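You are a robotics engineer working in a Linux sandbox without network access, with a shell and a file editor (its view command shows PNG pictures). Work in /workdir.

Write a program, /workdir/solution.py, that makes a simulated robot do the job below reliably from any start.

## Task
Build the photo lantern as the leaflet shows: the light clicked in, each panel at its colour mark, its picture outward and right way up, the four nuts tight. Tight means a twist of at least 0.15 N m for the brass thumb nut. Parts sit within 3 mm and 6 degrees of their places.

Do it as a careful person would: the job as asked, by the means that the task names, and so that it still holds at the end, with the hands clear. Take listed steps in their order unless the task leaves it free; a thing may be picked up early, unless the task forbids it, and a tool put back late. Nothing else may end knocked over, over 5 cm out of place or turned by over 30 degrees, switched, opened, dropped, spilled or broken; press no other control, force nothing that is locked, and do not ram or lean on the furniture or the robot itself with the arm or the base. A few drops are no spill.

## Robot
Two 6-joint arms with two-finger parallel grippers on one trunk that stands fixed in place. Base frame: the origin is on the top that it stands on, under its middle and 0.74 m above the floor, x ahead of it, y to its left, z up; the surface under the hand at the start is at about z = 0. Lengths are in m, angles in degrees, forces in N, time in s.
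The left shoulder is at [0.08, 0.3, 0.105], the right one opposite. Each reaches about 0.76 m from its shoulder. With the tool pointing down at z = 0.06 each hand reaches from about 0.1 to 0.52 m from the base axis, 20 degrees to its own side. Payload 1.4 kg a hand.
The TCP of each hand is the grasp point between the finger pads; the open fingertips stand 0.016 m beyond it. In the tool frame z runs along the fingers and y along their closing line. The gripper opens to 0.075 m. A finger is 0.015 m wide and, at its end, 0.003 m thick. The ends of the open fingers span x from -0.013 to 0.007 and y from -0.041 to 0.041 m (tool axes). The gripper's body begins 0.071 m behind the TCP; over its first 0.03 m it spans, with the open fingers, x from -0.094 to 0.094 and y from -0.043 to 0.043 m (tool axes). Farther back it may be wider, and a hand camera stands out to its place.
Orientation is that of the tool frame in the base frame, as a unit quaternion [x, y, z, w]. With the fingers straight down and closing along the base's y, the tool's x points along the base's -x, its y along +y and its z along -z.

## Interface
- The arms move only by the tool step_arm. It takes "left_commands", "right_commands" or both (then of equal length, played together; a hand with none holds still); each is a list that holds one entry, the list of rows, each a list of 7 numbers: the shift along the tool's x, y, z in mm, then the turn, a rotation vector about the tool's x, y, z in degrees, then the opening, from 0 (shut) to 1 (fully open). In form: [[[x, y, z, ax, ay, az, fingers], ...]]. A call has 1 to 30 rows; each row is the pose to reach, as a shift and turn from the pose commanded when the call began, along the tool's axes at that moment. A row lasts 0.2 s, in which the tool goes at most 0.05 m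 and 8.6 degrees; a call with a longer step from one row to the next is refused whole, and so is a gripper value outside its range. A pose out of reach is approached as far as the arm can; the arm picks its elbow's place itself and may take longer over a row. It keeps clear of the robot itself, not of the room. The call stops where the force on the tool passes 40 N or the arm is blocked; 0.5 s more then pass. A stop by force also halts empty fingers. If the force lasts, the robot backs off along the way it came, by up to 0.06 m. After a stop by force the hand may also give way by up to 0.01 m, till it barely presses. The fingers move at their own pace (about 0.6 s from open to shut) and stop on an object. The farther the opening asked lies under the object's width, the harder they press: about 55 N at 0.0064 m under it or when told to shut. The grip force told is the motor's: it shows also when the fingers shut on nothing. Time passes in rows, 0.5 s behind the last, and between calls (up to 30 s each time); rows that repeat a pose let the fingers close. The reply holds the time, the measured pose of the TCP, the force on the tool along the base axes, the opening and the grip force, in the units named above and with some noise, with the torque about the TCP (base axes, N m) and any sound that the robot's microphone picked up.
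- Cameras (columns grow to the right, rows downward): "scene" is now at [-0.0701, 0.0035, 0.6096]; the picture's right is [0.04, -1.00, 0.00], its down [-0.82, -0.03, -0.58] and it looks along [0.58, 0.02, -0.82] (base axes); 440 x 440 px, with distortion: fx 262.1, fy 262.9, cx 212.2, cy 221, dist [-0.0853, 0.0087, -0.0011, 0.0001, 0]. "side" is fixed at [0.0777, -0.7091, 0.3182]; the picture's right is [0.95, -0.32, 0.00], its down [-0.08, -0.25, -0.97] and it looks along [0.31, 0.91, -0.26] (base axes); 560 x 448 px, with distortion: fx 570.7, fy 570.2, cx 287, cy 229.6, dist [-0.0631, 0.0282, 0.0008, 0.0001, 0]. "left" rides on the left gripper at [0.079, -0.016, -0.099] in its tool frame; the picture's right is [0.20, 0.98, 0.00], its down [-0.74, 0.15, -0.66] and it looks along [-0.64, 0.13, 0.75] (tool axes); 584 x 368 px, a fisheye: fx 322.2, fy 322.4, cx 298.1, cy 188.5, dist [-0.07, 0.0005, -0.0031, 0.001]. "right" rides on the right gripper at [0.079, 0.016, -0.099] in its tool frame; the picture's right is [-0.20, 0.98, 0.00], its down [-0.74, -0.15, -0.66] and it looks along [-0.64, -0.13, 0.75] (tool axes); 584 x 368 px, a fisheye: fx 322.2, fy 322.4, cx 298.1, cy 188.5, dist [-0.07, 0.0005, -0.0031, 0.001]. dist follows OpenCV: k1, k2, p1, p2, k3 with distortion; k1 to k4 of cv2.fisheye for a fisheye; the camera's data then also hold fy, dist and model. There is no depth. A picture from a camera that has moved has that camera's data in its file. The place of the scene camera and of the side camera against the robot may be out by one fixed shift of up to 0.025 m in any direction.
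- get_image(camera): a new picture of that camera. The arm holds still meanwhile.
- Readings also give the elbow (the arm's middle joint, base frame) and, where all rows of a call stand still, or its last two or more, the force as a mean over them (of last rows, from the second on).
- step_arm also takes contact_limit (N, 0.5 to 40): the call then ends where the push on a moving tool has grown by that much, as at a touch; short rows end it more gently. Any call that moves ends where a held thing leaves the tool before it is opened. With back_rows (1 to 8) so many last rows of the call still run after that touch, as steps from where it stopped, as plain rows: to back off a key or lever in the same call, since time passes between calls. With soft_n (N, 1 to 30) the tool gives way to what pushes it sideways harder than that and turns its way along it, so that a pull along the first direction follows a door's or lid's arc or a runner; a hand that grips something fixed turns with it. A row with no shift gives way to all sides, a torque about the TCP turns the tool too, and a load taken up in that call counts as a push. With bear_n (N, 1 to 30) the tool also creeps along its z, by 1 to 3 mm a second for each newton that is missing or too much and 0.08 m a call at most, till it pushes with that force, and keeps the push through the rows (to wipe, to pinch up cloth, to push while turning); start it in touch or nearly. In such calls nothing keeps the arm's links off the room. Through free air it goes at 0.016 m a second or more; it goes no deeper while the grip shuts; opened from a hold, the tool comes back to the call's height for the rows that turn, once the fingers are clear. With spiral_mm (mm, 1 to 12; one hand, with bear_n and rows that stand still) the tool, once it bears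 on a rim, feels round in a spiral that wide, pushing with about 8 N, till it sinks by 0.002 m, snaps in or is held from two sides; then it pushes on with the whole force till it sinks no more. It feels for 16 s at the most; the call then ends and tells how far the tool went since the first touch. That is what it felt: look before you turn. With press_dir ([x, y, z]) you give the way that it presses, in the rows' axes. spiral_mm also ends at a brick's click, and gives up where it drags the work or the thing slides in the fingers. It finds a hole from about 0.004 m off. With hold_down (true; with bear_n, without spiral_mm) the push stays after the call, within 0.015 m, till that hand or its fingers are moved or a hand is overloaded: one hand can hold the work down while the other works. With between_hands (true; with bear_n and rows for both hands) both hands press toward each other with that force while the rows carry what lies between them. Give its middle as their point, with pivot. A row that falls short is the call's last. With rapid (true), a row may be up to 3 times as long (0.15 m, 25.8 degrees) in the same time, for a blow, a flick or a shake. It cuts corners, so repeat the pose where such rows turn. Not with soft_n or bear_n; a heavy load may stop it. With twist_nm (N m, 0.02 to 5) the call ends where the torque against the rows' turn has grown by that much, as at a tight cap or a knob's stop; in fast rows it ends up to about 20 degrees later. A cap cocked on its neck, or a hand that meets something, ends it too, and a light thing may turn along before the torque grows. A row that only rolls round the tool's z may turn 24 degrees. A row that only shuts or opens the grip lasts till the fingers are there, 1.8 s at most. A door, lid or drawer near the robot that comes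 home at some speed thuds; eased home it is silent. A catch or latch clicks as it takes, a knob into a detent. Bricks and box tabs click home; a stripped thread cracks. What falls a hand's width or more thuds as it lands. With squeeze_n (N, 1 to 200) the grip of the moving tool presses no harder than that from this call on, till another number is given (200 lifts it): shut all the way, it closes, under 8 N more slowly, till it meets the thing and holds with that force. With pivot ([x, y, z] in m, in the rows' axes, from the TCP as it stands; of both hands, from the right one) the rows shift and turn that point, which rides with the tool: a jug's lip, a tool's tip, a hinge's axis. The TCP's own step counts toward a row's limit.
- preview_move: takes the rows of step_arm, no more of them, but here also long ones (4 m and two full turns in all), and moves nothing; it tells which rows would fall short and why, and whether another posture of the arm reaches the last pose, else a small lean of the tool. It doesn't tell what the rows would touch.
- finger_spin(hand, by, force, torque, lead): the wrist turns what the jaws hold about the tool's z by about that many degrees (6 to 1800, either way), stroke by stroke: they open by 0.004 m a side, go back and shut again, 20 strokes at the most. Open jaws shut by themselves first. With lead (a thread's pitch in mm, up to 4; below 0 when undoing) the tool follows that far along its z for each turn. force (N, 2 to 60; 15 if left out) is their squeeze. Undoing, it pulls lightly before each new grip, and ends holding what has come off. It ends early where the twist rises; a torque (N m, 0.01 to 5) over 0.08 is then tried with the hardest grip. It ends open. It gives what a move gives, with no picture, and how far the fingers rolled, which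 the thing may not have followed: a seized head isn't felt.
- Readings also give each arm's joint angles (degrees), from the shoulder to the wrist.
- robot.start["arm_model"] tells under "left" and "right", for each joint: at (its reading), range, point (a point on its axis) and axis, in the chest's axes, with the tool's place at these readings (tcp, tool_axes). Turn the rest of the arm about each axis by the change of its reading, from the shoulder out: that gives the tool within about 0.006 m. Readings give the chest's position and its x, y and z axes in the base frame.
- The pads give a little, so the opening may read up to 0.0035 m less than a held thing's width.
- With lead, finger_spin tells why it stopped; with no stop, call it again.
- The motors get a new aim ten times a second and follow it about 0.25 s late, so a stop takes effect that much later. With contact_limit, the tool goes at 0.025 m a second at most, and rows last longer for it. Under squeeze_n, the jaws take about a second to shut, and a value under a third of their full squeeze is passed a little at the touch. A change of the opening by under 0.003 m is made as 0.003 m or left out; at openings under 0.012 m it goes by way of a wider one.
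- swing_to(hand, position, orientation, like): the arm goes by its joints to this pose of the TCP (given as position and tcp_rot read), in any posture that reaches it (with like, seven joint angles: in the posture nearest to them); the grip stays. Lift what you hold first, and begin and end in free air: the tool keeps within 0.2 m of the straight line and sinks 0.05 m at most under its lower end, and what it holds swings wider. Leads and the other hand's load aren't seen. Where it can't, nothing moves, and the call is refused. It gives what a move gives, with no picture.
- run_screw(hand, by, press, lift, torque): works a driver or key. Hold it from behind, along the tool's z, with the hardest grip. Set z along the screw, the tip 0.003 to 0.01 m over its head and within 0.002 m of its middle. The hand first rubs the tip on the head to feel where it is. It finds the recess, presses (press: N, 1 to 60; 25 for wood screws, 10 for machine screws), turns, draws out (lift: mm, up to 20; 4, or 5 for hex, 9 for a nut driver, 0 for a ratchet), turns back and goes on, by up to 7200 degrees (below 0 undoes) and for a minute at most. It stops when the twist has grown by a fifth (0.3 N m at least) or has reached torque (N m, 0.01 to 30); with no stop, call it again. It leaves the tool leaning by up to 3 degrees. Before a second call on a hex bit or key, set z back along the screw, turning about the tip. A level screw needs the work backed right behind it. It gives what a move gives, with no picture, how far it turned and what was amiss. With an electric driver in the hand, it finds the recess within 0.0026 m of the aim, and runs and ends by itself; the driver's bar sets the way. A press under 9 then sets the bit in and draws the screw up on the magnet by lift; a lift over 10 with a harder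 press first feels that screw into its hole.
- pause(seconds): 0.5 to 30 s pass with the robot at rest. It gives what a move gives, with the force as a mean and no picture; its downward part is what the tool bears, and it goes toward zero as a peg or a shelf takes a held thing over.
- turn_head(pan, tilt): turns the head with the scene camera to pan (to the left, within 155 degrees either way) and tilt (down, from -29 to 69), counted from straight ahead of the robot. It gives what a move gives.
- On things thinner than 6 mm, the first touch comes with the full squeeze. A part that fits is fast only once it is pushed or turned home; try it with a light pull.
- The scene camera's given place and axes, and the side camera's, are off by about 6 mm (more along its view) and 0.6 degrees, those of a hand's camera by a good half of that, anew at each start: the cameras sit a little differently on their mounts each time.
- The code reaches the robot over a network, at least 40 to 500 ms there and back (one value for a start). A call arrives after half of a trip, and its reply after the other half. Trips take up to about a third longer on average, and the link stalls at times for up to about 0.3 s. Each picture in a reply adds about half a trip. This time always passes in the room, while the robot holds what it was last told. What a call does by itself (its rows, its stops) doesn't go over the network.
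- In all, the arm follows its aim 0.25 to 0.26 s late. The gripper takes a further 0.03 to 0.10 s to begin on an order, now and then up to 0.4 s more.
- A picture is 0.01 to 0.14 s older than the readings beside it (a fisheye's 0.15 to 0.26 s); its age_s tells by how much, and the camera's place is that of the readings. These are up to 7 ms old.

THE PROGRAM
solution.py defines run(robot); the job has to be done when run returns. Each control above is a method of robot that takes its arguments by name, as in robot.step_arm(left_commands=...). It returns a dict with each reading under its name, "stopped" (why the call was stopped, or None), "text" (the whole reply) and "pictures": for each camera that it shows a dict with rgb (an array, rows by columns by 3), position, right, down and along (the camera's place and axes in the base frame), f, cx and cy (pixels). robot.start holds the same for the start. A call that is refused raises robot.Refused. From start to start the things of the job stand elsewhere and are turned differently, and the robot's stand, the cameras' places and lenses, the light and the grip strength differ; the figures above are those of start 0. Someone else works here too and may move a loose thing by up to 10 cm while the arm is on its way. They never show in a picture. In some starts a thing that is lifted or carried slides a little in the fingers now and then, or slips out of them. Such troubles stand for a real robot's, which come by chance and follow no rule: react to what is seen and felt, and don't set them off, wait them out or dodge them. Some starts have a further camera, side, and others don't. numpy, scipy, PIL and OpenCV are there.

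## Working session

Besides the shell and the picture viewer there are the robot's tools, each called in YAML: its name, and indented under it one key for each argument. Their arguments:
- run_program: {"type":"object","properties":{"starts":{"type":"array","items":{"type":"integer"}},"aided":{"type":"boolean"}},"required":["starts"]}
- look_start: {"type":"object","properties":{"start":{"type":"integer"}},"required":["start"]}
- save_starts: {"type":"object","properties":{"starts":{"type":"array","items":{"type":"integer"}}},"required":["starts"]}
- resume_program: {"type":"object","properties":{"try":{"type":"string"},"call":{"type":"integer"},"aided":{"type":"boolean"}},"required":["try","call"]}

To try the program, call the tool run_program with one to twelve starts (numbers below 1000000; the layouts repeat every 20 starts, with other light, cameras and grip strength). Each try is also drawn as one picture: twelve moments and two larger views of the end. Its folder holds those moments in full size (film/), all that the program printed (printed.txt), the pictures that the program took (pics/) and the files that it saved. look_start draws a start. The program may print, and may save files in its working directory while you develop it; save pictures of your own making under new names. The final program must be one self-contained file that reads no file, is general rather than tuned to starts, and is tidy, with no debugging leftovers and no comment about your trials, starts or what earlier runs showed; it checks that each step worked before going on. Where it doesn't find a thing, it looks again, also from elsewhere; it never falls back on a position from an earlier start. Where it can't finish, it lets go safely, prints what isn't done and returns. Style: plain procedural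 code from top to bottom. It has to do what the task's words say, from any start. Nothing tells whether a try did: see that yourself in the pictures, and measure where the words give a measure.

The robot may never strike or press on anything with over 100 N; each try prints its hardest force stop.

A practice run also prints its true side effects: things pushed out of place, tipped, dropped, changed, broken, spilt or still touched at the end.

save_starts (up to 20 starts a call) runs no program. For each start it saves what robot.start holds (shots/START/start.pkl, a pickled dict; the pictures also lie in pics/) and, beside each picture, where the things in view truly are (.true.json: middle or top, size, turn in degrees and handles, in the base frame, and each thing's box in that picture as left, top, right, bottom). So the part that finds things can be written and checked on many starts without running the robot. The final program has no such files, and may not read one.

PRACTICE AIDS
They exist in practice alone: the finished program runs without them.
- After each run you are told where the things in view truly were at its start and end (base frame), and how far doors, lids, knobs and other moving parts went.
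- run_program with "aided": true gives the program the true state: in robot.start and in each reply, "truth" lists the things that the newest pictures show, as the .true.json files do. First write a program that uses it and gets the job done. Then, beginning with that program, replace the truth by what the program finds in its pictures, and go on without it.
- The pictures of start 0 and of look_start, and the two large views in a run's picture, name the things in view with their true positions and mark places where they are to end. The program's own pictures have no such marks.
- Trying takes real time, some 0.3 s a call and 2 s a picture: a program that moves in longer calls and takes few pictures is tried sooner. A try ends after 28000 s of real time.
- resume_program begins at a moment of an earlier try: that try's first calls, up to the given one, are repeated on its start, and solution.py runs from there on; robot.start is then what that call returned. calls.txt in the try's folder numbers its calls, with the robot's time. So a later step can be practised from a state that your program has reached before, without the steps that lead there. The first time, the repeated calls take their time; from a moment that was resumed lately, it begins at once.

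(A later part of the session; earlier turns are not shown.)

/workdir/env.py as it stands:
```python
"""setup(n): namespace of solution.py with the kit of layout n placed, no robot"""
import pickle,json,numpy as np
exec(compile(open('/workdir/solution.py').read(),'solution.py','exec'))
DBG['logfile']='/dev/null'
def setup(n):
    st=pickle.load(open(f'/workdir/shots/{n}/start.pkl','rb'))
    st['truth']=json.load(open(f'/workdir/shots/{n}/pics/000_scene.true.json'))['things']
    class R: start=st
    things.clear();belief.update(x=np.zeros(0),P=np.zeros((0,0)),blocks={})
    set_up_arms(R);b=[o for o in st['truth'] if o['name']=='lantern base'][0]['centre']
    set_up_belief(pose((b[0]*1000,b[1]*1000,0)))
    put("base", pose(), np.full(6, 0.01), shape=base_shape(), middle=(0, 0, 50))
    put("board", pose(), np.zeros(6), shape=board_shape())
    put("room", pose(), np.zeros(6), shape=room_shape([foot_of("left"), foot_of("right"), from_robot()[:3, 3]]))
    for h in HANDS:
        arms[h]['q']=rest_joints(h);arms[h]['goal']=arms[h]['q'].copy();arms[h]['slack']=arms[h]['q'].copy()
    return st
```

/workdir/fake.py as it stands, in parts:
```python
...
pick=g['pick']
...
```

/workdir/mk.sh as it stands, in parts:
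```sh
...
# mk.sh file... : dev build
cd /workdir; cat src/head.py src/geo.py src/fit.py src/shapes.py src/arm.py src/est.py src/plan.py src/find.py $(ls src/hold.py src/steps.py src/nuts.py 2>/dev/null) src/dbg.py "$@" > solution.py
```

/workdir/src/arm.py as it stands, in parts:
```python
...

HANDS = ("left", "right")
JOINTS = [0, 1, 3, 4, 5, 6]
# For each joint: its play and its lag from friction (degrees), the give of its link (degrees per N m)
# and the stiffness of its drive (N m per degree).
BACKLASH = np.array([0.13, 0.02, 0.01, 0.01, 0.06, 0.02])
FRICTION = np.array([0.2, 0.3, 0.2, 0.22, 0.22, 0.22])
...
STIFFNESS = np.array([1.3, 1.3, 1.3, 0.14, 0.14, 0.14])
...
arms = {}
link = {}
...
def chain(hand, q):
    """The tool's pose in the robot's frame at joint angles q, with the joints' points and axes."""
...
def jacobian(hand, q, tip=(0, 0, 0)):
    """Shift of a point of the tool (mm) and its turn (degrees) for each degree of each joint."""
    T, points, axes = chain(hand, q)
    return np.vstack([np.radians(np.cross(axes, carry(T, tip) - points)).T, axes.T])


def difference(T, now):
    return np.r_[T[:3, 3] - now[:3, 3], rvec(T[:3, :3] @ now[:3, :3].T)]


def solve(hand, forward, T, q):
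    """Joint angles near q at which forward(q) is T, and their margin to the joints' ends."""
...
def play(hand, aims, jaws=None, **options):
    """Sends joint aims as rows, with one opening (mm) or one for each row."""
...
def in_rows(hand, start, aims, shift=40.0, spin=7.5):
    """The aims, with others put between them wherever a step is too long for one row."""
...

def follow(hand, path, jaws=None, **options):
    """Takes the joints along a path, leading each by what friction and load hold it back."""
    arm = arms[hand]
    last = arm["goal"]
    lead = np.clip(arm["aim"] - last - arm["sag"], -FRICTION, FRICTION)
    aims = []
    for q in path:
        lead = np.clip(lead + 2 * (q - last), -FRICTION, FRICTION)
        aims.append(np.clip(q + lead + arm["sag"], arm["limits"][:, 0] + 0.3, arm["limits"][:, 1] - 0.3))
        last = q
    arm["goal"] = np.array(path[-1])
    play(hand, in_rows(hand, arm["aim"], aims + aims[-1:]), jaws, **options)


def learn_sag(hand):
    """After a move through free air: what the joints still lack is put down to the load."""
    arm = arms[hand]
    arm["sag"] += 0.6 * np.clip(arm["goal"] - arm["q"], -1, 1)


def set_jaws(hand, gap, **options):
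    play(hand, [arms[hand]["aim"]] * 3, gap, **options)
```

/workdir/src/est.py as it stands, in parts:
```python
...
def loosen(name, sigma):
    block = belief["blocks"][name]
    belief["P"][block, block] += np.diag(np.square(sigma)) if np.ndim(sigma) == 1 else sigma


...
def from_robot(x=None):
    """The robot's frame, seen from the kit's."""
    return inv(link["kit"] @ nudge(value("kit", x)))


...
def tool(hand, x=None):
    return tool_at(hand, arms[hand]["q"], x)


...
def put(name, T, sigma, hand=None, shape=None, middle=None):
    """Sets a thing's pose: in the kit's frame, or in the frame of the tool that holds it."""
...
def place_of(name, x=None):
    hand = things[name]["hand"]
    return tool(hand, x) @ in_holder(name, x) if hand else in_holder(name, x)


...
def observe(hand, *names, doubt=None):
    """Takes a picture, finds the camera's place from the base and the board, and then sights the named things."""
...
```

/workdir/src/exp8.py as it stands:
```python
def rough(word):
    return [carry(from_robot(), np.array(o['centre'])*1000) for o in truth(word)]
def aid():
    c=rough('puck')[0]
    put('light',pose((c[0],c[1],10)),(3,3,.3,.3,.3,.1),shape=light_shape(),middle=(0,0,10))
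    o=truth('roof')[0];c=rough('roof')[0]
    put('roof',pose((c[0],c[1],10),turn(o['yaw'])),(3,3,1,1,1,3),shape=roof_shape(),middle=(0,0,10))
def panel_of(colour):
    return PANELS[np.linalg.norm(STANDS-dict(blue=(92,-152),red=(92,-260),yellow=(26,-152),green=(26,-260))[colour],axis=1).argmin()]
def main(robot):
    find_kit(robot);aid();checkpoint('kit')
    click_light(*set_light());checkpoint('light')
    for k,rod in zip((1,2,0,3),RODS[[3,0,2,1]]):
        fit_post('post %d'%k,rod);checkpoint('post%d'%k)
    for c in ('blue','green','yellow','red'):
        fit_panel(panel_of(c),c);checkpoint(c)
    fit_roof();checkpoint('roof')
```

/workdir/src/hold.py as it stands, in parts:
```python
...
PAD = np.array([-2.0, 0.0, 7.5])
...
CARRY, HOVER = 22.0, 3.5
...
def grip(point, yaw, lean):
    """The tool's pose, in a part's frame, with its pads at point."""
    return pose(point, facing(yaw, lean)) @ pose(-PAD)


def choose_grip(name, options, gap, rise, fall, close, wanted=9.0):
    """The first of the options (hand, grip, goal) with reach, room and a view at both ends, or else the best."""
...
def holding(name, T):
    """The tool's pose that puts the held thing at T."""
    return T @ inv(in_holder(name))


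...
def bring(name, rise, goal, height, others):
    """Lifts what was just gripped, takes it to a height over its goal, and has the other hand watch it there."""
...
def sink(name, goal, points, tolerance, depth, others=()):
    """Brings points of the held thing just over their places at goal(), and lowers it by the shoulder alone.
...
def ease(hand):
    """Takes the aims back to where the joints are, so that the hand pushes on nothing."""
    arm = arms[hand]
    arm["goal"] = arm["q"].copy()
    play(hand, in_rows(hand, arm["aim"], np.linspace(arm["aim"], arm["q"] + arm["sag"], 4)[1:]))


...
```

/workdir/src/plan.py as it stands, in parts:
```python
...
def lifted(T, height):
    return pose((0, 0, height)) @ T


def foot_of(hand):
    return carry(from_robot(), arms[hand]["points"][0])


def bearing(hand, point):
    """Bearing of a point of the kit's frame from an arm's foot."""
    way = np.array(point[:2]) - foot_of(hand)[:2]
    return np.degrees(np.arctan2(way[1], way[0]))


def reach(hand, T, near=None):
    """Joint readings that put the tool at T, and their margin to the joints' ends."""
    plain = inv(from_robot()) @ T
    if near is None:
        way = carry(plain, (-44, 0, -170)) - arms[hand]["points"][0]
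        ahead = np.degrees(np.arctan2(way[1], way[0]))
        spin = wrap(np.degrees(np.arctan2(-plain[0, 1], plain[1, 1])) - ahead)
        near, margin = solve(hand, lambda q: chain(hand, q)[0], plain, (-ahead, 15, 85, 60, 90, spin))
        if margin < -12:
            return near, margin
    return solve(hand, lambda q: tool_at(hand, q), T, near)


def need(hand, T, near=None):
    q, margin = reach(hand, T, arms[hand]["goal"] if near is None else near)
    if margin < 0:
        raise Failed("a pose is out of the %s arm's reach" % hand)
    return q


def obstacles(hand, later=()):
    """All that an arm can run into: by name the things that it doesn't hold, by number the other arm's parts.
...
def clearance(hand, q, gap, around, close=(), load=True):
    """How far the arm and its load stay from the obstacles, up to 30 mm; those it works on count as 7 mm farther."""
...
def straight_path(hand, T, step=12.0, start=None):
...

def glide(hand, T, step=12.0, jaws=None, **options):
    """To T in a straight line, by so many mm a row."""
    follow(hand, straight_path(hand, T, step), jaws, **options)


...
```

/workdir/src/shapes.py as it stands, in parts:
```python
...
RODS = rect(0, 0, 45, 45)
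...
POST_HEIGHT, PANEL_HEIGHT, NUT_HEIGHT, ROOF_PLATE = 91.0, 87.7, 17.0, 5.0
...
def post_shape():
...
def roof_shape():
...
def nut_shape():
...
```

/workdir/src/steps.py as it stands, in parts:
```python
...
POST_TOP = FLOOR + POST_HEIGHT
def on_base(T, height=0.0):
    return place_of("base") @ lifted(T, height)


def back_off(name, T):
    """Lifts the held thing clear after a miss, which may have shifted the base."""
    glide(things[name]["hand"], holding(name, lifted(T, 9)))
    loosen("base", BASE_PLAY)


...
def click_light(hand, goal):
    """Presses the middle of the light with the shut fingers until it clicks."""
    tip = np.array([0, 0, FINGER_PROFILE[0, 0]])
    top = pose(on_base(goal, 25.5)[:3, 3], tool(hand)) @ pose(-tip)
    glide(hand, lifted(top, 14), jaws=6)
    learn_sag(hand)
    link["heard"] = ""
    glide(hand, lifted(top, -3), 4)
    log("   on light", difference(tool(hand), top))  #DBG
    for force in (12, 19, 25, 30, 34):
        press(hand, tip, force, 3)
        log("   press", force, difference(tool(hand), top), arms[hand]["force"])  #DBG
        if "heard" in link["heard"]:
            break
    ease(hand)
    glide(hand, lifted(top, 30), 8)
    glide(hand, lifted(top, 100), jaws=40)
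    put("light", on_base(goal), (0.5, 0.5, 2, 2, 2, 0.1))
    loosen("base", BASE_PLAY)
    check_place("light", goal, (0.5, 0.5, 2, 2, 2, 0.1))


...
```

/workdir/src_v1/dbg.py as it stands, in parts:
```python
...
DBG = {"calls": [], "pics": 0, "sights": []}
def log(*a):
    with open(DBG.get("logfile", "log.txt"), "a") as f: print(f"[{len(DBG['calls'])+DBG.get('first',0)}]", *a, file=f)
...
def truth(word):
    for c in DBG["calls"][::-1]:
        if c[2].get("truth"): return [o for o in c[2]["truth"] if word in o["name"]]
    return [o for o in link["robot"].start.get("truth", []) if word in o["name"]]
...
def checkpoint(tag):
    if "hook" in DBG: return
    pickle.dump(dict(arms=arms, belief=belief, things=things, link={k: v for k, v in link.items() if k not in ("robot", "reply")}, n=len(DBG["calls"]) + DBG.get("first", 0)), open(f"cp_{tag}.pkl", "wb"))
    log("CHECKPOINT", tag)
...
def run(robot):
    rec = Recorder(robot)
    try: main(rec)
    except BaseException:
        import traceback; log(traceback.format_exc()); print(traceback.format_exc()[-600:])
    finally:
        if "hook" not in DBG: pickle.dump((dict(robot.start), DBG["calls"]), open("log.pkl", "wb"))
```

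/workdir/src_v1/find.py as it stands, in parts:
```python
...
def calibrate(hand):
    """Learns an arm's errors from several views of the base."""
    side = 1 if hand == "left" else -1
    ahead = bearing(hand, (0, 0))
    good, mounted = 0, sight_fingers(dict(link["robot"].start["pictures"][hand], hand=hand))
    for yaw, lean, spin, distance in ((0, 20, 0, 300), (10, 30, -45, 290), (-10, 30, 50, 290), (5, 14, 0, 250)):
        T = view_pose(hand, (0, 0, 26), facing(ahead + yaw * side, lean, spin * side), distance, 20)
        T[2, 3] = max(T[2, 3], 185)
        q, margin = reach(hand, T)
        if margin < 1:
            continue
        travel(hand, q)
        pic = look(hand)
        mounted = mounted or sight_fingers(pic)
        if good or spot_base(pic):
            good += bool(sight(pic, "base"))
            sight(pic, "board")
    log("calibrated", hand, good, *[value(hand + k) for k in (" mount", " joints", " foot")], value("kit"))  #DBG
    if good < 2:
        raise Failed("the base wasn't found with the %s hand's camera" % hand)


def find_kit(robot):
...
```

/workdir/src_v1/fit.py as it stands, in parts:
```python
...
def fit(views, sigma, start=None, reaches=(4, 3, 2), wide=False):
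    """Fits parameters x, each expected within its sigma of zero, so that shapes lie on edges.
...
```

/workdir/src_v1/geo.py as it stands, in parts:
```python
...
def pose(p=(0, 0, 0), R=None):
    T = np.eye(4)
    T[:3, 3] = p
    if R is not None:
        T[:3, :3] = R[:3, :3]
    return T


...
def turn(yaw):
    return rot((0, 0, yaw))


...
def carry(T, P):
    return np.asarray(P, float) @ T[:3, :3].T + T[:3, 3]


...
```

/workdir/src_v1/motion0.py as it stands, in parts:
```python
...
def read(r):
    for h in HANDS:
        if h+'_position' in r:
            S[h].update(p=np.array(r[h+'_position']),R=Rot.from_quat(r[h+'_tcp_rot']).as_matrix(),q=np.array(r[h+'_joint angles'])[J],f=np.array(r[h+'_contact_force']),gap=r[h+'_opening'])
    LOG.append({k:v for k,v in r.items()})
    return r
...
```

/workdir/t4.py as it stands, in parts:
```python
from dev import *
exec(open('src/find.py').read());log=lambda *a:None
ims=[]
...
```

```bash
cd /workdir; python3 - <<'E'
s=open('src/arm.py').read()
i=s.index('def follow(');j=s.index('def learn_sag(')
s=s[:i]+'''def lead_along(hand, path):
    """Aims that take the joints along a path, leading each by its play and by what friction and load hold it back."""
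    arm = arms[hand]
    last = arm["goal"]
    lead = np.clip(arm["aim"] - last - arm["sag"], -FRICTION, FRICTION)
    trail = first_trail = arm["slack"] - arm["q"]
    aims = []
    for q in path:
        lead = np.clip(lead + 2 * (q - last), -FRICTION, FRICTION)
        trail = np.clip(trail - 2 * (q - last), -BACKLASH, BACKLASH)
        arm["goal"], last = q + first_trail - trail, q
        aims.append(np.clip(arm["goal"] + lead + arm["sag"], arm["limits"][:, 0] + 0.3, arm["limits"][:, 1] - 0.3))
    return aims


def follow(hand, path, jaws=None):
    play(hand, in_rows(hand, arms[hand]["aim"], lead_along(hand, path + path[-1:])), jaws)


'''+s[j:]
open('src/arm.py','w').write(s)
s=open('src/plan.py').read()
s=s.replace("def glide(hand, T, step=12.0, jaws=None, **options):","def glide(hand, T, step=12.0, jaws=None):").replace("straight_path(hand, T, step), jaws, **options)","straight_path(hand, T, step), jaws)")
open('src/plan.py','w').write(s)
s=open('src/steps.py').read()
s=s.replace('''        if "heard" in link["heard"]:
            break
    ease(hand)
''','''        if "heard" in link["heard"] or np.linalg.norm(difference(tool(hand), top)[:3]) > 6 + force / 2:
            break
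    ease(hand)
''')
open('src/steps.py','w').write(s)
E
cat > src/nuts.py <<'E'
# ---------------------------------------------------------------- the nuts

KNURL = np.array([0, 0, 12.5])
NUT_WIDTH = 22.9
ROOF_TOP = POST_TOP + ROOF_PLATE


def at_rod(rod, height, yaw, lean):
    """The tool's pose with its pads on the knurl of a nut whose foot is at this height on a rod."""
    return on_base(pose((*rod, height))) @ grip(KNURL, yaw, lean)


def arc(hand, rod, height, lean, first, last, step, near):
    path = []
    for yaw in np.linspace(first, last, int(abs(last - first) / step) + 2)[1:]:
        near = need(hand, at_rod(rod, height, yaw, lean), near)
        path.append(near)
    return path


def twist(hand):
    """The torque about the upright with which the joints lean on what is held, in N m, and their force in N."""
    arm = arms[hand]
    lag = arm["aim"] - arm["sag"] - arm["q"]
    J = jacobian(hand, arm["q"], PAD)
    J[:3] = np.degrees(J[:3]) / 1000
    wrench = np.linalg.solve(J.T, (lag - np.clip(lag, -FRICTION, FRICTION)) * STIFFNESS)
    return wrench


def stroke(hand, rod, height, lean, now, first, last, squeeze, step):
    """Opens the fingers, swings them back round the rod to the bearing first, grips and turns to last."""
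    here = [arms[hand]["goal"]] * 2
    back = arc(hand, rod, height, lean, now, first, max(step, 14), here[0])
    forth = arc(hand, rod, height, lean, first, last, step, back[-1])
    jaws = [NUT_WIDTH + 9] * (len(here + back) + 1) + [NUT_WIDTH - squeeze] * (len(forth) + 2)
    play(hand, lead_along(hand, here + back + back[-1:] * 3 + forth), jaws, rapid=True)


E
cat >> src/exp8.py <<'E'
full=main
def nut_truth():
    return [(np.round(carry(from_robot(), np.array(o['centre'])*1000),1),o.get('yaw'),o.get('tilt')) for o in truth('nut') if o['centre'][2]>.05]+[(o['centre'],o['yaw']) for o in truth('lantern base')]
def main(robot):
    if truth('lantern base')[0]['centre'][1]<0: return full(robot)
    find_kit(robot);aid();checkpoint('kit')
    c=min(rough('nut'),key=lambda c:abs(c[1]+210))
    put('nut',pose((c[0],c[1],10)),(2,2,.3,.3,.3,.1),shape=nut_shape(),middle=(0,0,10))
    rod=RODS[2];b=bearing('right',rod);lean=24
    options=[('right',grip(KNURL,yaw,lean),pose((*rod,ROOF_TOP),turn(b+45-yaw))) for yaw in bearing('right',c)+np.array([0,20,-20,40,-40,60,-60])]
    hand,G,goal=choose_grip('nut',options,36,30,8+CARRY,('base','board'))
    pick(hand,'nut',G,NUT_WIDTH,30,(2,2,.3,.3,.3,.1),False)
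    bring('nut',25,on_base(goal),8,['base'])
    checkpoint('over')
    for _ in range(3):
        d=sink('nut',lambda:on_base(goal,8),[(0,0,0)],(.6,.6),7)
        observe('left','nut');log('nut',d,nut_truth())
        if d>1:break
        back_off('nut',on_base(goal,8))
    checkpoint('sunk')
    z=place_of('nut')[2,3]
    follow(hand,[need(hand,holding('nut',pose((*rod,z-4),turn(-a)@goal[:3,:3]))) for a in range(5,91,5)])
    observe('left','nut');log('turned',place_of('nut')[2,3],twist(hand),nut_truth())
    checkpoint('turned')
    ease(hand);put('nut',place_of('nut'),(.5,.5,1,1,1,.1));set_jaws(hand,32)
    observe('left','nut');log('free',place_of('nut')[2,3],nut_truth())
    for k in range(14):
        z=place_of('nut')[2,3]
        stroke(hand,rod,z-1,lean,b-45,b+45,b-45,1.8,7.5 if k<4 else 14)
        w=twist(hand);loosen('nut',(.3,.3,1,.3,.3,.1));observe('left','nut');log('stroke',k,place_of('nut')[2,3],w,arms[hand]['gap'],DBG['calls'][-2][2].get('right_gripper_force'),nut_truth())
    set_jaws(hand,34);glide(hand,lifted(tool(hand),30))
E
./mk.sh src/exp8.py; export OMP_NUM_THREADS=1; python3 fake.py 0 2500 | cut -c1-170 | tail -12;  python3 fake.py 4 3500 | grep 'pushed\|second\|Error\|Failed'
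```

```text
Traceback (most recent call last):
  File "/workdir/fake.py", line 3, in <module>
    g={};exec(compile(open('/workdir/solution.py').read(),'solution.py','exec'),g)
         ~~~~^^^^^^^^^^^^^^^^^^^^^^^^^^^^^^^^^^^^^^^^^^^^^^^^^^^^^^^^^^^^^^^^^^^^^
  File "solution.py", line 1530, in <module>
    ROOF_TOP = POST_TOP + ROOF_PLATE
               ^^^^^^^^
NameError: name 'POST_TOP' is not defined. Did you mean: 'MAT_TOP'?
Traceback (most recent call last):
  File "/workdir/fake.py", line 3, in <module>
    g={};exec(compile(open('/workdir/solution.py').read(),'solution.py','exec'),g)
         ~~~~^^^^^^^^^^^^^^^^^^^^^^^^^^^^^^^^^^^^^^^^^^^^^^^^^^^^^^^^^^^^^^^^^^^^^
  File "solution.py", line 1530, in <module>
    ROOF_TOP = POST_TOP + ROOF_PLATE
               ^^^^^^^^
NameError: name 'POST_TOP' is not defined. Did you mean: 'MAT_TOP'?
```

```bash
cd /workdir; cat > mk.sh <<'E'
#!/bin/bash
# mk.sh file... : dev build
cd /workdir/src; cat head.py geo.py fit.py shapes.py arm.py est.py plan.py find.py hold.py steps.py nuts.py $(ls job.py 2>/dev/null) dbg.py > ../solution.py; cd ..; [ -n "$1" ] && cat "$@" >> solution.py
E
./mk.sh src/exp8.py; export OMP_NUM_THREADS=1; python3 fake.py 0 2500 | cut -c1-170 | tail -8;  python3 fake.py 4 4500 | grep 'pushed\|second\|Error\|Failed'
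```

```text
    if truth('lantern base')[0]['centre'][1]<0: return full(robot)
       ~~~~~^^^^^^^^^^^^^^^^
  File "solution.py", line 1759, in truth
    return [o for o in link["robot"].start.get("truth", []) if word in o["name"]]
                       ~~~~^^^^^^^^^
KeyError: 'robot'


KeyError: 'robot'
KeyError: 'robot'
```

```bash
cd /workdir; sed -i 's/    rec = Recorder(robot)/    rec = Recorder(robot); link["robot"] = rec/' src/dbg.py; ./mk.sh src/exp8.py; export OMP_NUM_THREADS=1; python3 fake.py 0 9500 | cut -c1-130 | head -12;  python3 fake.py 4 4500 | grep 'pushed\|second\|Error\|Failed'
```

```text
Traceback (most recent call last):
  File "solution.py", line 1774, in run
    try: main(rec)
         ~~~~^^^^^
  File "solution.py", line 1806, in main
    hand,G,goal=choose_grip('nut',options,36,30,8+CARRY,('base','board'))
                ~~~~~~~~~~~^^^^^^^^^^^^^^^^^^^^^^^^^^^^^^^^^^^^^^^^^^^^^^
  File "solution.py", line 1339, in choose_grip
    raise Failed("no way was found to hold the %s" % name)
Failed: no way was found to hold the nut

time 34 calls 22
[181]    pushed [-2.04  0.46 -0.11  0.07  0.09  0.07] [0 0 0]
[182]    second 0 9.498593367252653 [-1.5   0.02 -9.5   0.    0.    0.01] [0 0 0]
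[213]    pushed [ 0.32 -1.88 -0.1  -0.09 -0.08 -0.04] [0 0 0]
[214]    second 0 9.53465498968417 [-0.03 -1.47 -9.51 -0.03 -0.03  0.02] [0 0 0]
[244]    pushed [-2.34 -0.59  0.06 -0.09  0.08 -0.11] [0 0 0]
[245]    second 0 9.495396641178104 [-1.52  0.01 -9.49  0.01  0.   -0.02] [0 0 0]
[275]    pushed [ 0.41 -1.83 -0.1  -0.07 -0.09 -0.04] [0 0 0]
[276]    second 0 9.508733112270946 [-0.02 -1.47 -9.49 -0.02 -0.03  0.02] [0 0 0]
```

```bash
cd /workdir; cat > t16.py <<'E'
exec(open('env.py').read())
import sys
# rod reach: for each layout class, hand, rod, lean: widest yaw range at nut heights 118..150
for n in (0,1,2,4):
    st=setup(n)
    for k,r in enumerate(RODS): put('post %d'%k,pose((*r,22)),np.zeros(6),shape=post_shape())
    put('roof',pose((0,0,113)),np.zeros(6),shape=roof_shape())
    for r in RODS:
        out=[]
        for hand in HANDS:
            around={k:v for k,v in obstacles(hand).items() if isinstance(k,str)}
            b=bearing(hand,r)
            for lean in (6,12,18,24,30,36,42):
                ok=[a for a in range(-120,121,10) if all(reach(hand,at_rod(r,z,b+a,lean))[1]>2 for z in (117,127))]
                hi=[a for a in ok if reach(hand,at_rod(r,150,b+a,lean))[1]>2]
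                if ok:out.append(f"{hand[0]}{lean}:{min(ok)}..{max(ok)}{'^' if hi else ''}")
        print(n,r,' '.join(out))
E
OMP_NUM_THREADS=1 python3 t16.py
```

```text
0 [45. 45.] l6:-60..60 l12:-80..80^ l18:-80..80^ l24:-80..80^ l30:-80..80^ l36:-80..80^ l42:-80..80^ r24:-40..40^ r30:-50..40^ r36:-60..40^ r42:-60..40^
0 [-45.  45.] l6:-110..110^ l12:-100..100^ l18:-90..90^ l24:-90..90^ l30:-80..80^ l36:-80..80^ l42:-80..80^ r12:-30..30 r18:-60..30^ r24:-70..30^ r30:-70..30^ r36:-70..30^ r42:-70..30^
0 [-45. -45.] l6:-60..60 l12:-80..80^ l18:-80..80^ l24:-80..80^ l30:-80..80^ l36:-80..80^ l42:-80..80^ r6:-100..30 r12:-90..30^ r18:-80..30^ r24:-80..40^ r30:-80..40^ r36:-80..40^ r42:-80..40^
0 [ 45. -45.] l18:-50..50^ l24:-60..60^ l30:-70..70^ l36:-70..70^ l42:-70..70^ r12:-50..40 r18:-60..40^ r24:-70..40^ r30:-70..50^ r36:-70..50^ r42:-70..50^
1 [45. 45.] l6:-110..110^ l12:-90..90^ l18:-90..90^ l24:-80..80^ l30:-80..80^ l36:-80..80^ l42:-80..80^ r18:-40..30^ r24:-60..30^ r30:-60..30^ r36:-70..30^ r42:-70..30^
1 [-45.  45.] l6:-120..120^ l12:-110..110^ l18:-100..100^ l24:-90..90^ l30:-90..90^ l36:-80..80^ l42:-80..80^ r12:-60..20^ r18:-70..20^ r24:-70..20^ r30:-70..20^ r36:-70..20^ r42:-70..20^
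1 [-45. -45.] l6:-100..100 l12:-90..90^ l18:-80..80^ l24:-80..80^ l30:-80..80^ l36:-80..80^ l42:-80..80^ r6:-110..30^ r12:-100..30^ r18:-90..30^ r24:-90..30^ r30:-80..30^ r36:-80..30^ r42:-80..30^
1 [ 45. -45.] l12:-60..60^ l18:-70..70^ l24:-70..70^ l30:-70..70^ l36:-70..70^ l42:-70..70^ r6:-50..40 r12:-70..40^ r18:-80..40^ r24:-80..40^ r30:-80..40^ r36:-80..40^ r42:-80..40^
2 [45. 45.] l6:-100..100 l12:-90..90^ l18:-80..80^ l24:-80..80^ l30:-80..80^ l36:-80..80^ l42:-80..80^ r30:-30..30^ r36:-40..30^ r42:-50..30^
2 [-45.  45.] l6:-120..120^ l12:-110..110^ l18:-100..100^ l24:-90..90^ l30:-90..90^ l36:-80..80^ l42:-80..80^ r18:-10..10 r24:-50..20^ r30:-60..20^ r36:-60..30^ r42:-60..30^
2 [-45. -45.] l6:-110..110^ l12:-90..90^ l18:-90..90^ l24:-80..80^ l30:-80..80^ l36:-80..80^ l42:-80..80^ r12:-70..30^ r18:-70..30^ r24:-70..30^ r30:-70..30^ r36:-70..30^ r42:-70..30^
2 [ 45. -45.] l12:-60..60^ l18:-70..70^ l24:-70..70^ l30:-70..70^ l36:-70..70^ l42:-70..70^ r18:-40..40^ r24:-60..40^ r30:-60..40^ r36:-70..40^ r42:-70..40^
4 [45. 45.] l12:-50..50 l18:-70..70^ l24:-70..70^ l30:-70..70^ l36:-70..70^ l42:-70..70^ r18:-50..40^ r24:-60..40^ r30:-60..40^ r36:-70..40^ r42:-70..40^
4 [-45.  45.] l6:-110..110 l12:-90..90^ l18:-90..90^ l24:-80..80^ l30:-80..80^ l36:-80..80^ l42:-80..80^ r6:-10..10 r12:-70..30^ r18:-70..30^ r24:-80..30^ r30:-80..30^ r36:-80..30^ r42:-80..30^
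4 [-45. -45.] l12:-40..40 l18:-60..60^ l24:-70..70^ l30:-70..70^ l36:-70..70^ l42:-70..70^ r6:-110..40^ r12:-100..40^ r18:-90..40^ r24:-90..40^ r30:-80..40^ r36:-80..40^ r42:-80..40^
4 [ 45. -45.] l18:-10..10 l24:-50..50^ l30:-60..60^ l36:-60..60^ l42:-60..60^ r6:-30..30 r12:-70..50^ r18:-80..50^ r24:-80..50^ r30:-80..50^ r36:-80..50^ r42:-80..50^
```

```bash
cd /workdir; cat > t17.py <<'E'
exec(open('env.py').read())
for n in range(20):
    st=setup(n);row=[]
    nuts=[o for o in st['truth'] if 'nut' in o['name']]
    around={k:v for k,v in obstacles('right').items() if isinstance(k,str)}
    for o in nuts:
        c=carry(from_robot(),np.array(o['centre'])*1000);z=10 if c[2]>15 else 0
        b=bearing('right',c);ok={}
        for lean in (18,26,34,42):
            g=[]
            for a in range(-90,91,15):
                T=pose((c[0],c[1],z))@grip(KNURL,b+a,lean);q,m=reach('right',T)
                if m>2 and reach('right',lifted(T,30))[1]>2 and clearance('right',q,36,around,('board','room'))>7:g.append(a)
            ok[lean]=len(g)
        row.append(f"({c[0]:.0f},{c[1]:.0f},{c[2]:.0f}) r{np.linalg.norm(c[:2]-foot_of('right')[:2]):.0f} t{o.get('tilt',0):.0f} {list(ok.values())}".replace(', ',','))
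    print(n,' | '.join(row))
E
OMP_NUM_THREADS=1 python3 t17.py
```

```text
0 (-128,-95,11) r276 t90 [4,3,3,1] | (-107,-154,19) r242 t0 [9,10,10,10] | (-47,-215,19) r254 t0 [11,11,11,11] | (-66,-284,19) r212 t0 [12,12,11,9]
1 (-51,-105,19) r283 t0 [4,4,6,8] | (-74,-203,19) r196 t0 [8,8,8,7] | (-154,-227,9) r124 t0 [5,5,0,0] | (-66,-284,19) r164 t0 [8,8,8,7]
2 (-61,-88,19) r361 t0 [0,0,0,4] | (-105,-190,19) r254 t0 [9,9,9,9] | (-155,-231,9) r190 t0 [7,7,6,5] | (-66,-284,19) r228 t0 [11,11,11,10]
3 (-139,-93,9) r251 t0 [5,5,4,2] | (-47,-126,19) r269 t0 [7,9,9,9] | (-126,-238,9) r133 t0 [3,3,3,0] | (-66,-284,19) r163 t0 [8,8,8,7]
4 (-110,-98,19) r244 t0 [6,9,9,10] | (-66,-176,19) r232 t0 [11,11,11,10] | (-142,-198,9) r155 t0 [6,7,7,6] | (-55,-267,19) r218 t0 [12,12,12,10]
5 (-66,-122,19) r261 t0 [7,8,9,9] | (-145,-149,9) r197 t0 [6,5,1,0] | (-128,-208,11) r155 t90 [4,4,4,0] | (-51,-281,19) r179 t0 [10,8,8,7]
6 (-161,-134,9) r184 t0 [7,6,5,4] | (-66,-176,19) r232 t0 [11,11,11,10] | (-66,-230,19) r213 t0 [12,12,11,9] | (-86,-337,11) r196 t90 [4,5,5,3]
7 (-134,-100,11) r269 t90 [7,6,4,4] | (-92,-197,19) r225 t0 [10,10,10,9] | (-106,-242,19) r189 t0 [9,9,9,7] | (-49,-299,19) r226 t0 [12,12,12,11]
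8 (-129,-100,11) r315 t90 [5,3,2,0] | (-159,-165,9) r243 t0 [7,6,6,7] | (-129,-228,11) r209 t90 [5,4,4,3] | (-56,-272,19) r242 t0 [11,11,11,11]
9 (-86,-129,19) r313 t0 [9,9,9,9] | (-66,-176,19) r291 t0 [10,10,10,10] | (-108,-221,19) r229 t0 [10,10,10,9] | (-155,-236,9) r186 t0 [7,6,6,5]
10 (-45,-95,19) r294 t0 [0,0,1,3] | (-152,-165,9) r167 t0 [6,6,6,5] | (-97,-193,19) r196 t0 [10,9,9,8] | (-78,-277,19) r195 t0 [11,11,11,8]
11 (-102,-134,19) r225 t0 [10,10,10,9] | (-159,-176,9) r154 t0 [6,6,5,5] | (-102,-225,19) r180 t0 [9,7,8,7] | (-66,-284,19) r207 t0 [13,11,11,9]
12 (-126,-153,9) r270 t0 [3,3,3,2] | (-66,-176,19) r291 t0 [10,10,10,10] | (-99,-225,19) r233 t0 [10,10,10,9] | (-52,-253,19) r255 t0 [11,11,11,11]
13 (-130,-131,9) r220 t0 [3,2,2,0] | (-66,-176,19) r220 t0 [10,10,10,9] | (-51,-226,19) r201 t0 [11,9,9,8] | (-66,-284,19) r164 t0 [8,8,8,7]
14 (-58,-115,19) r304 t0 [6,8,10,10] | (-161,-144,9) r217 t0 [9,8,7,6] | (-60,-181,19) r260 t0 [10,10,10,10] | (-75,-274,19) r206 t0 [12,11,10,9]
15 (-83,-94,19) r266 t0 [3,3,7,10] | (-112,-146,19) r209 t0 [10,10,8,7] | (-80,-240,19) r197 t0 [11,10,10,9] | (-91,-358,9) r198 t180 [11,9,9,8]
16 (-135,-159,11) r184 t90 [8,7,7,5] | (-66,-176,19) r232 t0 [11,11,11,10] | (-155,-218,9) r133 t0 [7,7,6,3] | (-92,-304,19) r183 t0 [10,9,9,8]
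17 (-107,-154,19) r209 t0 [10,10,8,7] | (-66,-176,19) r232 t0 [11,11,11,10] | (-147,-205,9) r147 t0 [7,7,6,6] | (-60,-305,19) r215 t0 [12,12,12,9]
18 (-124,-96,10) r237 t10 [2,2,2,2] | (-129,-185,9) r172 t0 [3,3,3,3] | (-66,-230,19) r213 t0 [12,12,11,9] | (-66,-284,19) r207 t0 [13,11,11,9]
19 (-87,-97,19) r261 t0 [3,5,8,10] | (-54,-142,19) r259 t0 [10,10,11,10] | (-108,-194,19) r186 t0 [9,9,8,7] | (-82,-313,19) r194 t0 [10,10,10,9]
```

```bash
cd /workdir; cat > t18.py <<'E'
exec(open('env.py').read())
st=setup(0);r=RODS[2]
for h in HANDS:
  b=bearing(h,r);print(arms[h]['limits'].T)
  for a in (-60,0,30,40,50,60):print(h,round(b+a),*reach(h,at_rod(r,120,b+a,24)))
E
OMP_NUM_THREADS=1 python3 t18.py
```

```text
[[-148.  -88.    2.  -88.    2. -118.]
 [ 173.  118.  175.   88.  178.  118.]]
left -114 [ 49.82  19.25  77.13  71.48  68.55 -62.21] 16.522580357025234
left -54 [54.11 11.53 88.25 55.02 90.    0.  ] 32.97710057114249
left -24 [ 56.68  13.52  85.4   59.31 102.62  30.26] 28.690087427209363
left -14 [ 57.38  15.04  83.21  62.58 106.15  40.69] 25.42221844011263
left -4 [ 57.96  16.96  80.44  66.67 109.13  51.35] 21.329087141801338
left 6 [ 58.41  19.25  77.13  71.48 111.45  62.22] 16.522285285882788
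[[-148.  -88.    2.  -88.    2. -118.]
 [ 173.  118.  175.   88.  178.  118.]]
right -9 [ 55.92  13.75  84.32  69.95 111.5   62.52] 18.049038613113993
right 51 [51.33  6.26 94.43 54.17 90.   -0.  ] 33.82996158632287
right 81 [ 48.58   8.21  91.81  58.3   77.31 -30.44] 29.697086889511574
right 91 [ 47.83   9.69  89.81  61.44  73.77 -40.93] 26.55570725131095
right 101 [ 47.21  11.95  88.02  65.41  70.75 308.37] -190.36967984228102
right 111 [ 46.74  14.15  85.05  69.99  68.44 297.47] -179.46542740703745
```

```bash
cd /workdir; python3 - <<'E'
s=open('src/plan.py').read()
s=s.replace('''        near, margin = solve(hand, lambda q: chain(hand, q)[0], plain, (-ahead, 15, 85, 60, 90, spin))
''','''        guess = (-SIDE_OF[hand] * ahead, 15, 85, 60, 90, SIDE_OF[hand] * spin)
        near, margin = solve(hand, lambda q: chain(hand, q)[0], plain, guess)
''')
open('src/plan.py','w').write(s)
s=open('src/arm.py').read()
s=s.replace('HANDS = ("left", "right")\n','HANDS = ("left", "right")\nSIDE_OF = {"left": 1, "right": -1}\n');open('src/arm.py','w').write(s)
s=open('src/find.py').read()
s=s.replace('side = 1 if hand == "left" else -1','side = SIDE_OF[hand]');open('src/find.py','w').write(s)
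E
sed -i 's/abs(c\[1\]+210)/abs(c[1]+150)/' src/exp8.py; ./mk.sh src/exp8.py; export OMP_NUM_THREADS=1; python3 t16.py | sed 's/ l[0-9]*:[^ ]*//g' | sed -n '1,4p;9,12p'; python3 fake.py 0 9500 | cut -c1-130 | head -7;  python3 fake.py 4 4500 | grep 'grip\|watch\|Error\|Failed' | cut -c1-100
```

```text
0 [45. 45.] r24:-40..40^ r30:-50..50^ r36:-60..60^ r42:-60..60^
0 [-45.  45.] r12:-30..30 r18:-60..60^ r24:-70..70^ r30:-70..70^ r36:-70..70^ r42:-70..70^
0 [-45. -45.] r6:-100..100 r12:-90..90^ r18:-80..80^ r24:-80..80^ r30:-80..80^ r36:-80..80^ r42:-80..80^
0 [ 45. -45.] r12:-50..50 r18:-60..60^ r24:-70..70^ r30:-70..70^ r36:-70..70^ r42:-70..70^
2 [45. 45.] r30:-30..30^ r36:-40..40^ r42:-50..50^
2 [-45.  45.] r18:-10..10 r24:-50..50^ r30:-60..60^ r36:-60..60^ r42:-60..60^
2 [-45. -45.] r12:-70..70^ r18:-70..70^ r24:-70..70^ r30:-70..70^ r36:-70..70^ r42:-70..70^
2 [ 45. -45.] r18:-40..40^ r24:-60..60^ r30:-60..60^ r36:-70..70^ r42:-70..70^
time 132 calls 76
[22] CHECKPOINT kit
[22] grip nut 1.0 right fingers [ 0.28  0.3  -0.91] [-3.35 -3.55 18.54]
[31]    watch left ['nut', 'base'] [-69.07 -84.11  66.   205.  ]
[34] CHECKPOINT over
[41] nut 6.958673214610457 [([0.333, 0.03, 0.068], -90.0)]
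[41] CHECKPOINT sunk
[22] grip light 0.9596268839982882 left fingers [ 0.04 -0.5  -0.87] [-0.48  5.46 21.  ]
[32]    watch right ['light', 'base'] [-134.67   15.73   55.    240.  ]
[52] grip post 1 1.0 left fingers [ 0.56  0.   -0.83] [-5.85  0.   59.1 ]
[62]    watch right ['post 1', 'base'] [-53.23  66.46  55.   240.  ]
[79] grip post 2 1.0 left fingers [ 0.47  0.   -0.88] [-5.29  0.   69.68]
[89]    watch right ['post 2', 'base'] [-30.96  45.62  66.   330.  ]
[106] grip post 0 1.0 left fingers [ 0.47  0.   -0.88] [-5.29  0.   69.68]
[116]    watch right ['post 0', 'base'] [-54.36  75.87  66.   240.  ]
[133] grip post 3 1.0 left fingers [ 0.37  0.   -0.93] [-4.66  0.   70.2 ]
[143]    watch right ['post 3', 'base'] [-40.39  84.95  66.   240.  ]
[160] grip panel 0 1.0 right fingers [ 0.    0.5  -0.87] [-0.    5.48 67.2 ]
[171]    watch left ['panel 0', 'post 2', 'post 3'] [-30.64 -75.22  55.   330.  ]
[192] grip panel 2 1.0 right fingers [-0.   -0.5  -0.87] [-0.   -5.48 67.2 ]
[203]    watch left ['panel 2', 'post 1', 'post 2'] [ -51.67 -105.19   55.    240.  ]
[224] grip panel 1 1.0 left fingers [-0.   -0.59 -0.81] [-0.   -6.03 66.59]
[234]    watch right ['panel 1', 'post 0', 'post 1'] [-30.25  70.72  66.   280.  ]
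[255] grip panel 3 1.0 right fingers [ 0.    0.41 -0.91] [-0.    4.88 77.74]
[265]    watch left ['panel 3', 'post 3', 'post 0'] [-50.17 -54.54  55.   240.  ]
[286] grip roof 1.0 left fingers [ 0.25 -0.18 -0.95] [-2.2  -3.6  35.51]
[296]    watch right ['roof', 'base'] [-12.21  45.73  42.   330.  ]
```

run_program:
  starts: [4,0]
  aided: true

```text
start 4: the program ran to its end; ended at 203 s after 113 calls; force stops 0; side effects: none; picture: runs/013_start4/film.png
truly, at the start (base frame, m): lantern post middle [0.457, 0.13, 0.056], turned -90.0 degrees; red lantern panel middle [0.425, -0.28, 0.054], turned -90.0 degrees; lantern post middle [0.395, 0.13, 0.056], turned -90.0 degrees; yellow lantern panel middle [0.359, -0.172, 0.054], turned -90.0 degrees; lantern post middle [0.457, 0.2, 0.056], turned -90.0 degrees; green lantern panel middle [0.359, -0.28, 0.054], turned -90.0 degrees; lantern post middle [0.395, 0.2, 0.056], turned -90.0 degrees; blue lantern panel middle [0.425, -0.172, 0.054], turned -90.0 degrees; lantern roof middle [0.293, 0.128, 0.028], turned -95.0 degrees; lantern puck light middle [0.452, -0.092, 0.023], turned -6.0 degrees; brass thumb nut middle [0.223, -0.118, 0.019], turned -180.0 degrees; brass thumb nut middle [0.267, -0.196, 0.019], turned -90.0 degrees; brass thumb nut middle [0.191, -0.218, 0.009], turned 80.0 degrees; brass thumb nut middle [0.278, -0.287, 0.019], turned -70.0 degrees; lantern kit board middle [0.355, -0.02, 0.013], turned -90.0 degrees; lantern base middle [0.333, -0.02, 0.068], turned -90.0 degrees
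truly, at the end (base frame, m): lantern post middle [0.457, 0.13, 0.056], turned -90.0 degrees; red lantern panel middle [0.429, -0.28, 0.054], turned -90.0 degrees; lantern post middle [0.395, 0.13, 0.056], turned -90.0 degrees; yellow lantern panel middle [0.363, -0.172, 0.054], turned -90.0 degrees; lantern post middle [0.457, 0.2, 0.056], turned -90.0 degrees; green lantern panel middle [0.363, -0.28, 0.054], turned -90.0 degrees; lantern post middle [0.378, -0.065, 0.068], turned 180.0 degrees; blue lantern panel middle [0.429, -0.172, 0.054], turned -90.0 degrees; lantern roof middle [0.293, 0.128, 0.028], turned -95.0 degrees; lantern puck light middle [0.333, -0.02, 0.038], turned 19.0 degrees; brass thumb nut middle [0.223, -0.118, 0.019], turned -180.0 degrees; brass thumb nut middle [0.267, -0.196, 0.019], turned -90.0 degrees; brass thumb nut middle [0.191, -0.218, 0.009], turned 80.0 degrees; brass thumb nut middle [0.278, -0.287, 0.019], turned -70.0 degrees; lantern base middle [0.333, -0.02, 0.068], turned -90.0 degrees; lantern kit board middle [0.355, -0.02, 0.013], turned -90.0 degrees
line 1802, in main
    if truth('lantern base')[0]['centre'][1]<0: return full(robot)
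                                                       ~~~~^^^^^^^
  File "solution.py", line 1794, in main
    fit_post('post %d'%k,rod);checkpoint('post%d'%k)
    ~~~~~~~~^^^^^^^^^^^^^^^^^
  File "solution.py", line 1619, in fit_post
    check_place(name, goal, (0.6, 0.6, 0.5, 0.4, 0.4, 2))
    ~~~~~~~~~~~^^^^^^^^^^^^^^^^^^^^^^^^^^^^^^^^^^^^^^^^^^
  File "solution.py", line 1550, in check_place
    raise Failed("the %s doesn't sit in its place" % name)
<run_path>.Failed: the post 1 doesn't sit in its place

start 0: the program ran to its end; ended at 52 s after 32 calls; force stops 0; side effects: none; picture: runs/013_start0/film.png
truly, at the start (base frame, m): lantern post middle [0.457, 0.18, 0.056], turned -90.0 degrees; red lantern panel middle [0.425, -0.23, 0.054], turned -90.0 degrees; lantern post middle [0.395, 0.18, 0.056], turned -90.0 degrees; yellow lantern panel middle [0.359, -0.122, 0.054], turned -90.0 degrees; lantern post middle [0.457, 0.25, 0.056], turned -90.0 degrees; green lantern panel middle [0.359, -0.23, 0.054], turned -90.0 degrees; lantern post middle [0.395, 0.25, 0.056], turned -90.0 degrees; blue lantern panel middle [0.425, -0.122, 0.054], turned -90.0 degrees; lantern roof middle [0.274, 0.211, 0.028], turned -46.0 degrees; lantern puck light middle [0.469, 0.067, 0.023], turned -5.0 degrees; brass thumb nut middle [0.205, -0.065, 0.011], turned 93.0 degrees; brass thumb nut middle [0.226, -0.124, 0.019], turned -26.0 degrees; brass thumb nut middle [0.286, -0.185, 0.019], turned 178.0 degrees; brass thumb nut middle [0.267, -0.254, 0.019], turned -90.0 degrees; lantern base middle [0.333, 0.03, 0.068], turned -90.0 degrees; lantern kit board middle [0.355, 0.03, 0.013], turned -90.0 degrees
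truly, at the end (base frame, m): lantern post middle [0.457, 0.18, 0.056], turned -90.0 degrees; red lantern panel middle [0.425, -0.23, 0.054], turned -90.0 degrees; lantern post middle [0.395, 0.18, 0.056], turned -90.0 degrees; yellow lantern panel middle [0.359, -0.122, 0.054], turned -90.0 degrees; lantern post middle [0.457, 0.25, 0.056], turned -90.0 degrees; green lantern panel middle [0.359, -0.23, 0.054], turned -90.0 degrees; lantern post middle [0.395, 0.25, 0.056], turned -90.0 degrees; blue lantern panel middle [0.425, -0.122, 0.054], turned -90.0 degrees; lantern roof middle [0.274, 0.211, 0.028], turned -46.0 degrees; lantern puck light middle [0.469, 0.067, 0.023], turned -5.0 degrees; brass thumb nut middle [0.205, -0.065, 0.011], turned 93.0 degrees; brass thumb nut middle [0.303, -0.149, 0.019], turned -33.0 degrees; brass thumb nut middle [0.286, -0.185, 0.019], turned 178.0 degrees; brass thumb nut middle [0.267, -0.254, 0.019], turned -90.0 degrees; lantern base middle [0.333, 0.03, 0.068], turned -90.0 degrees; lantern kit board middle [0.355, 0.03, 0.013], turned -90.0 degrees
Traceback (most recent call last):
  File "solution.py", line 1776, in run
    try: main(rec)
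         ~~~~^^^^^
  File "solution.py", line 1809, in main
    pick(hand,'nut',G,NUT_WIDTH,30,(2,2,.3,.3,.3,.1),False)
    ~~~~^^^^^^^^^^^^^^^^^^^^^^^^^^^^^^^^^^^^^^^^^^^^^^^^^^^
  File "solution.py", line 1377, in pick
    raise Failed("the %s wasn't where it had been" % name)
<run_path>.Failed: the nut wasn't where it had been
```

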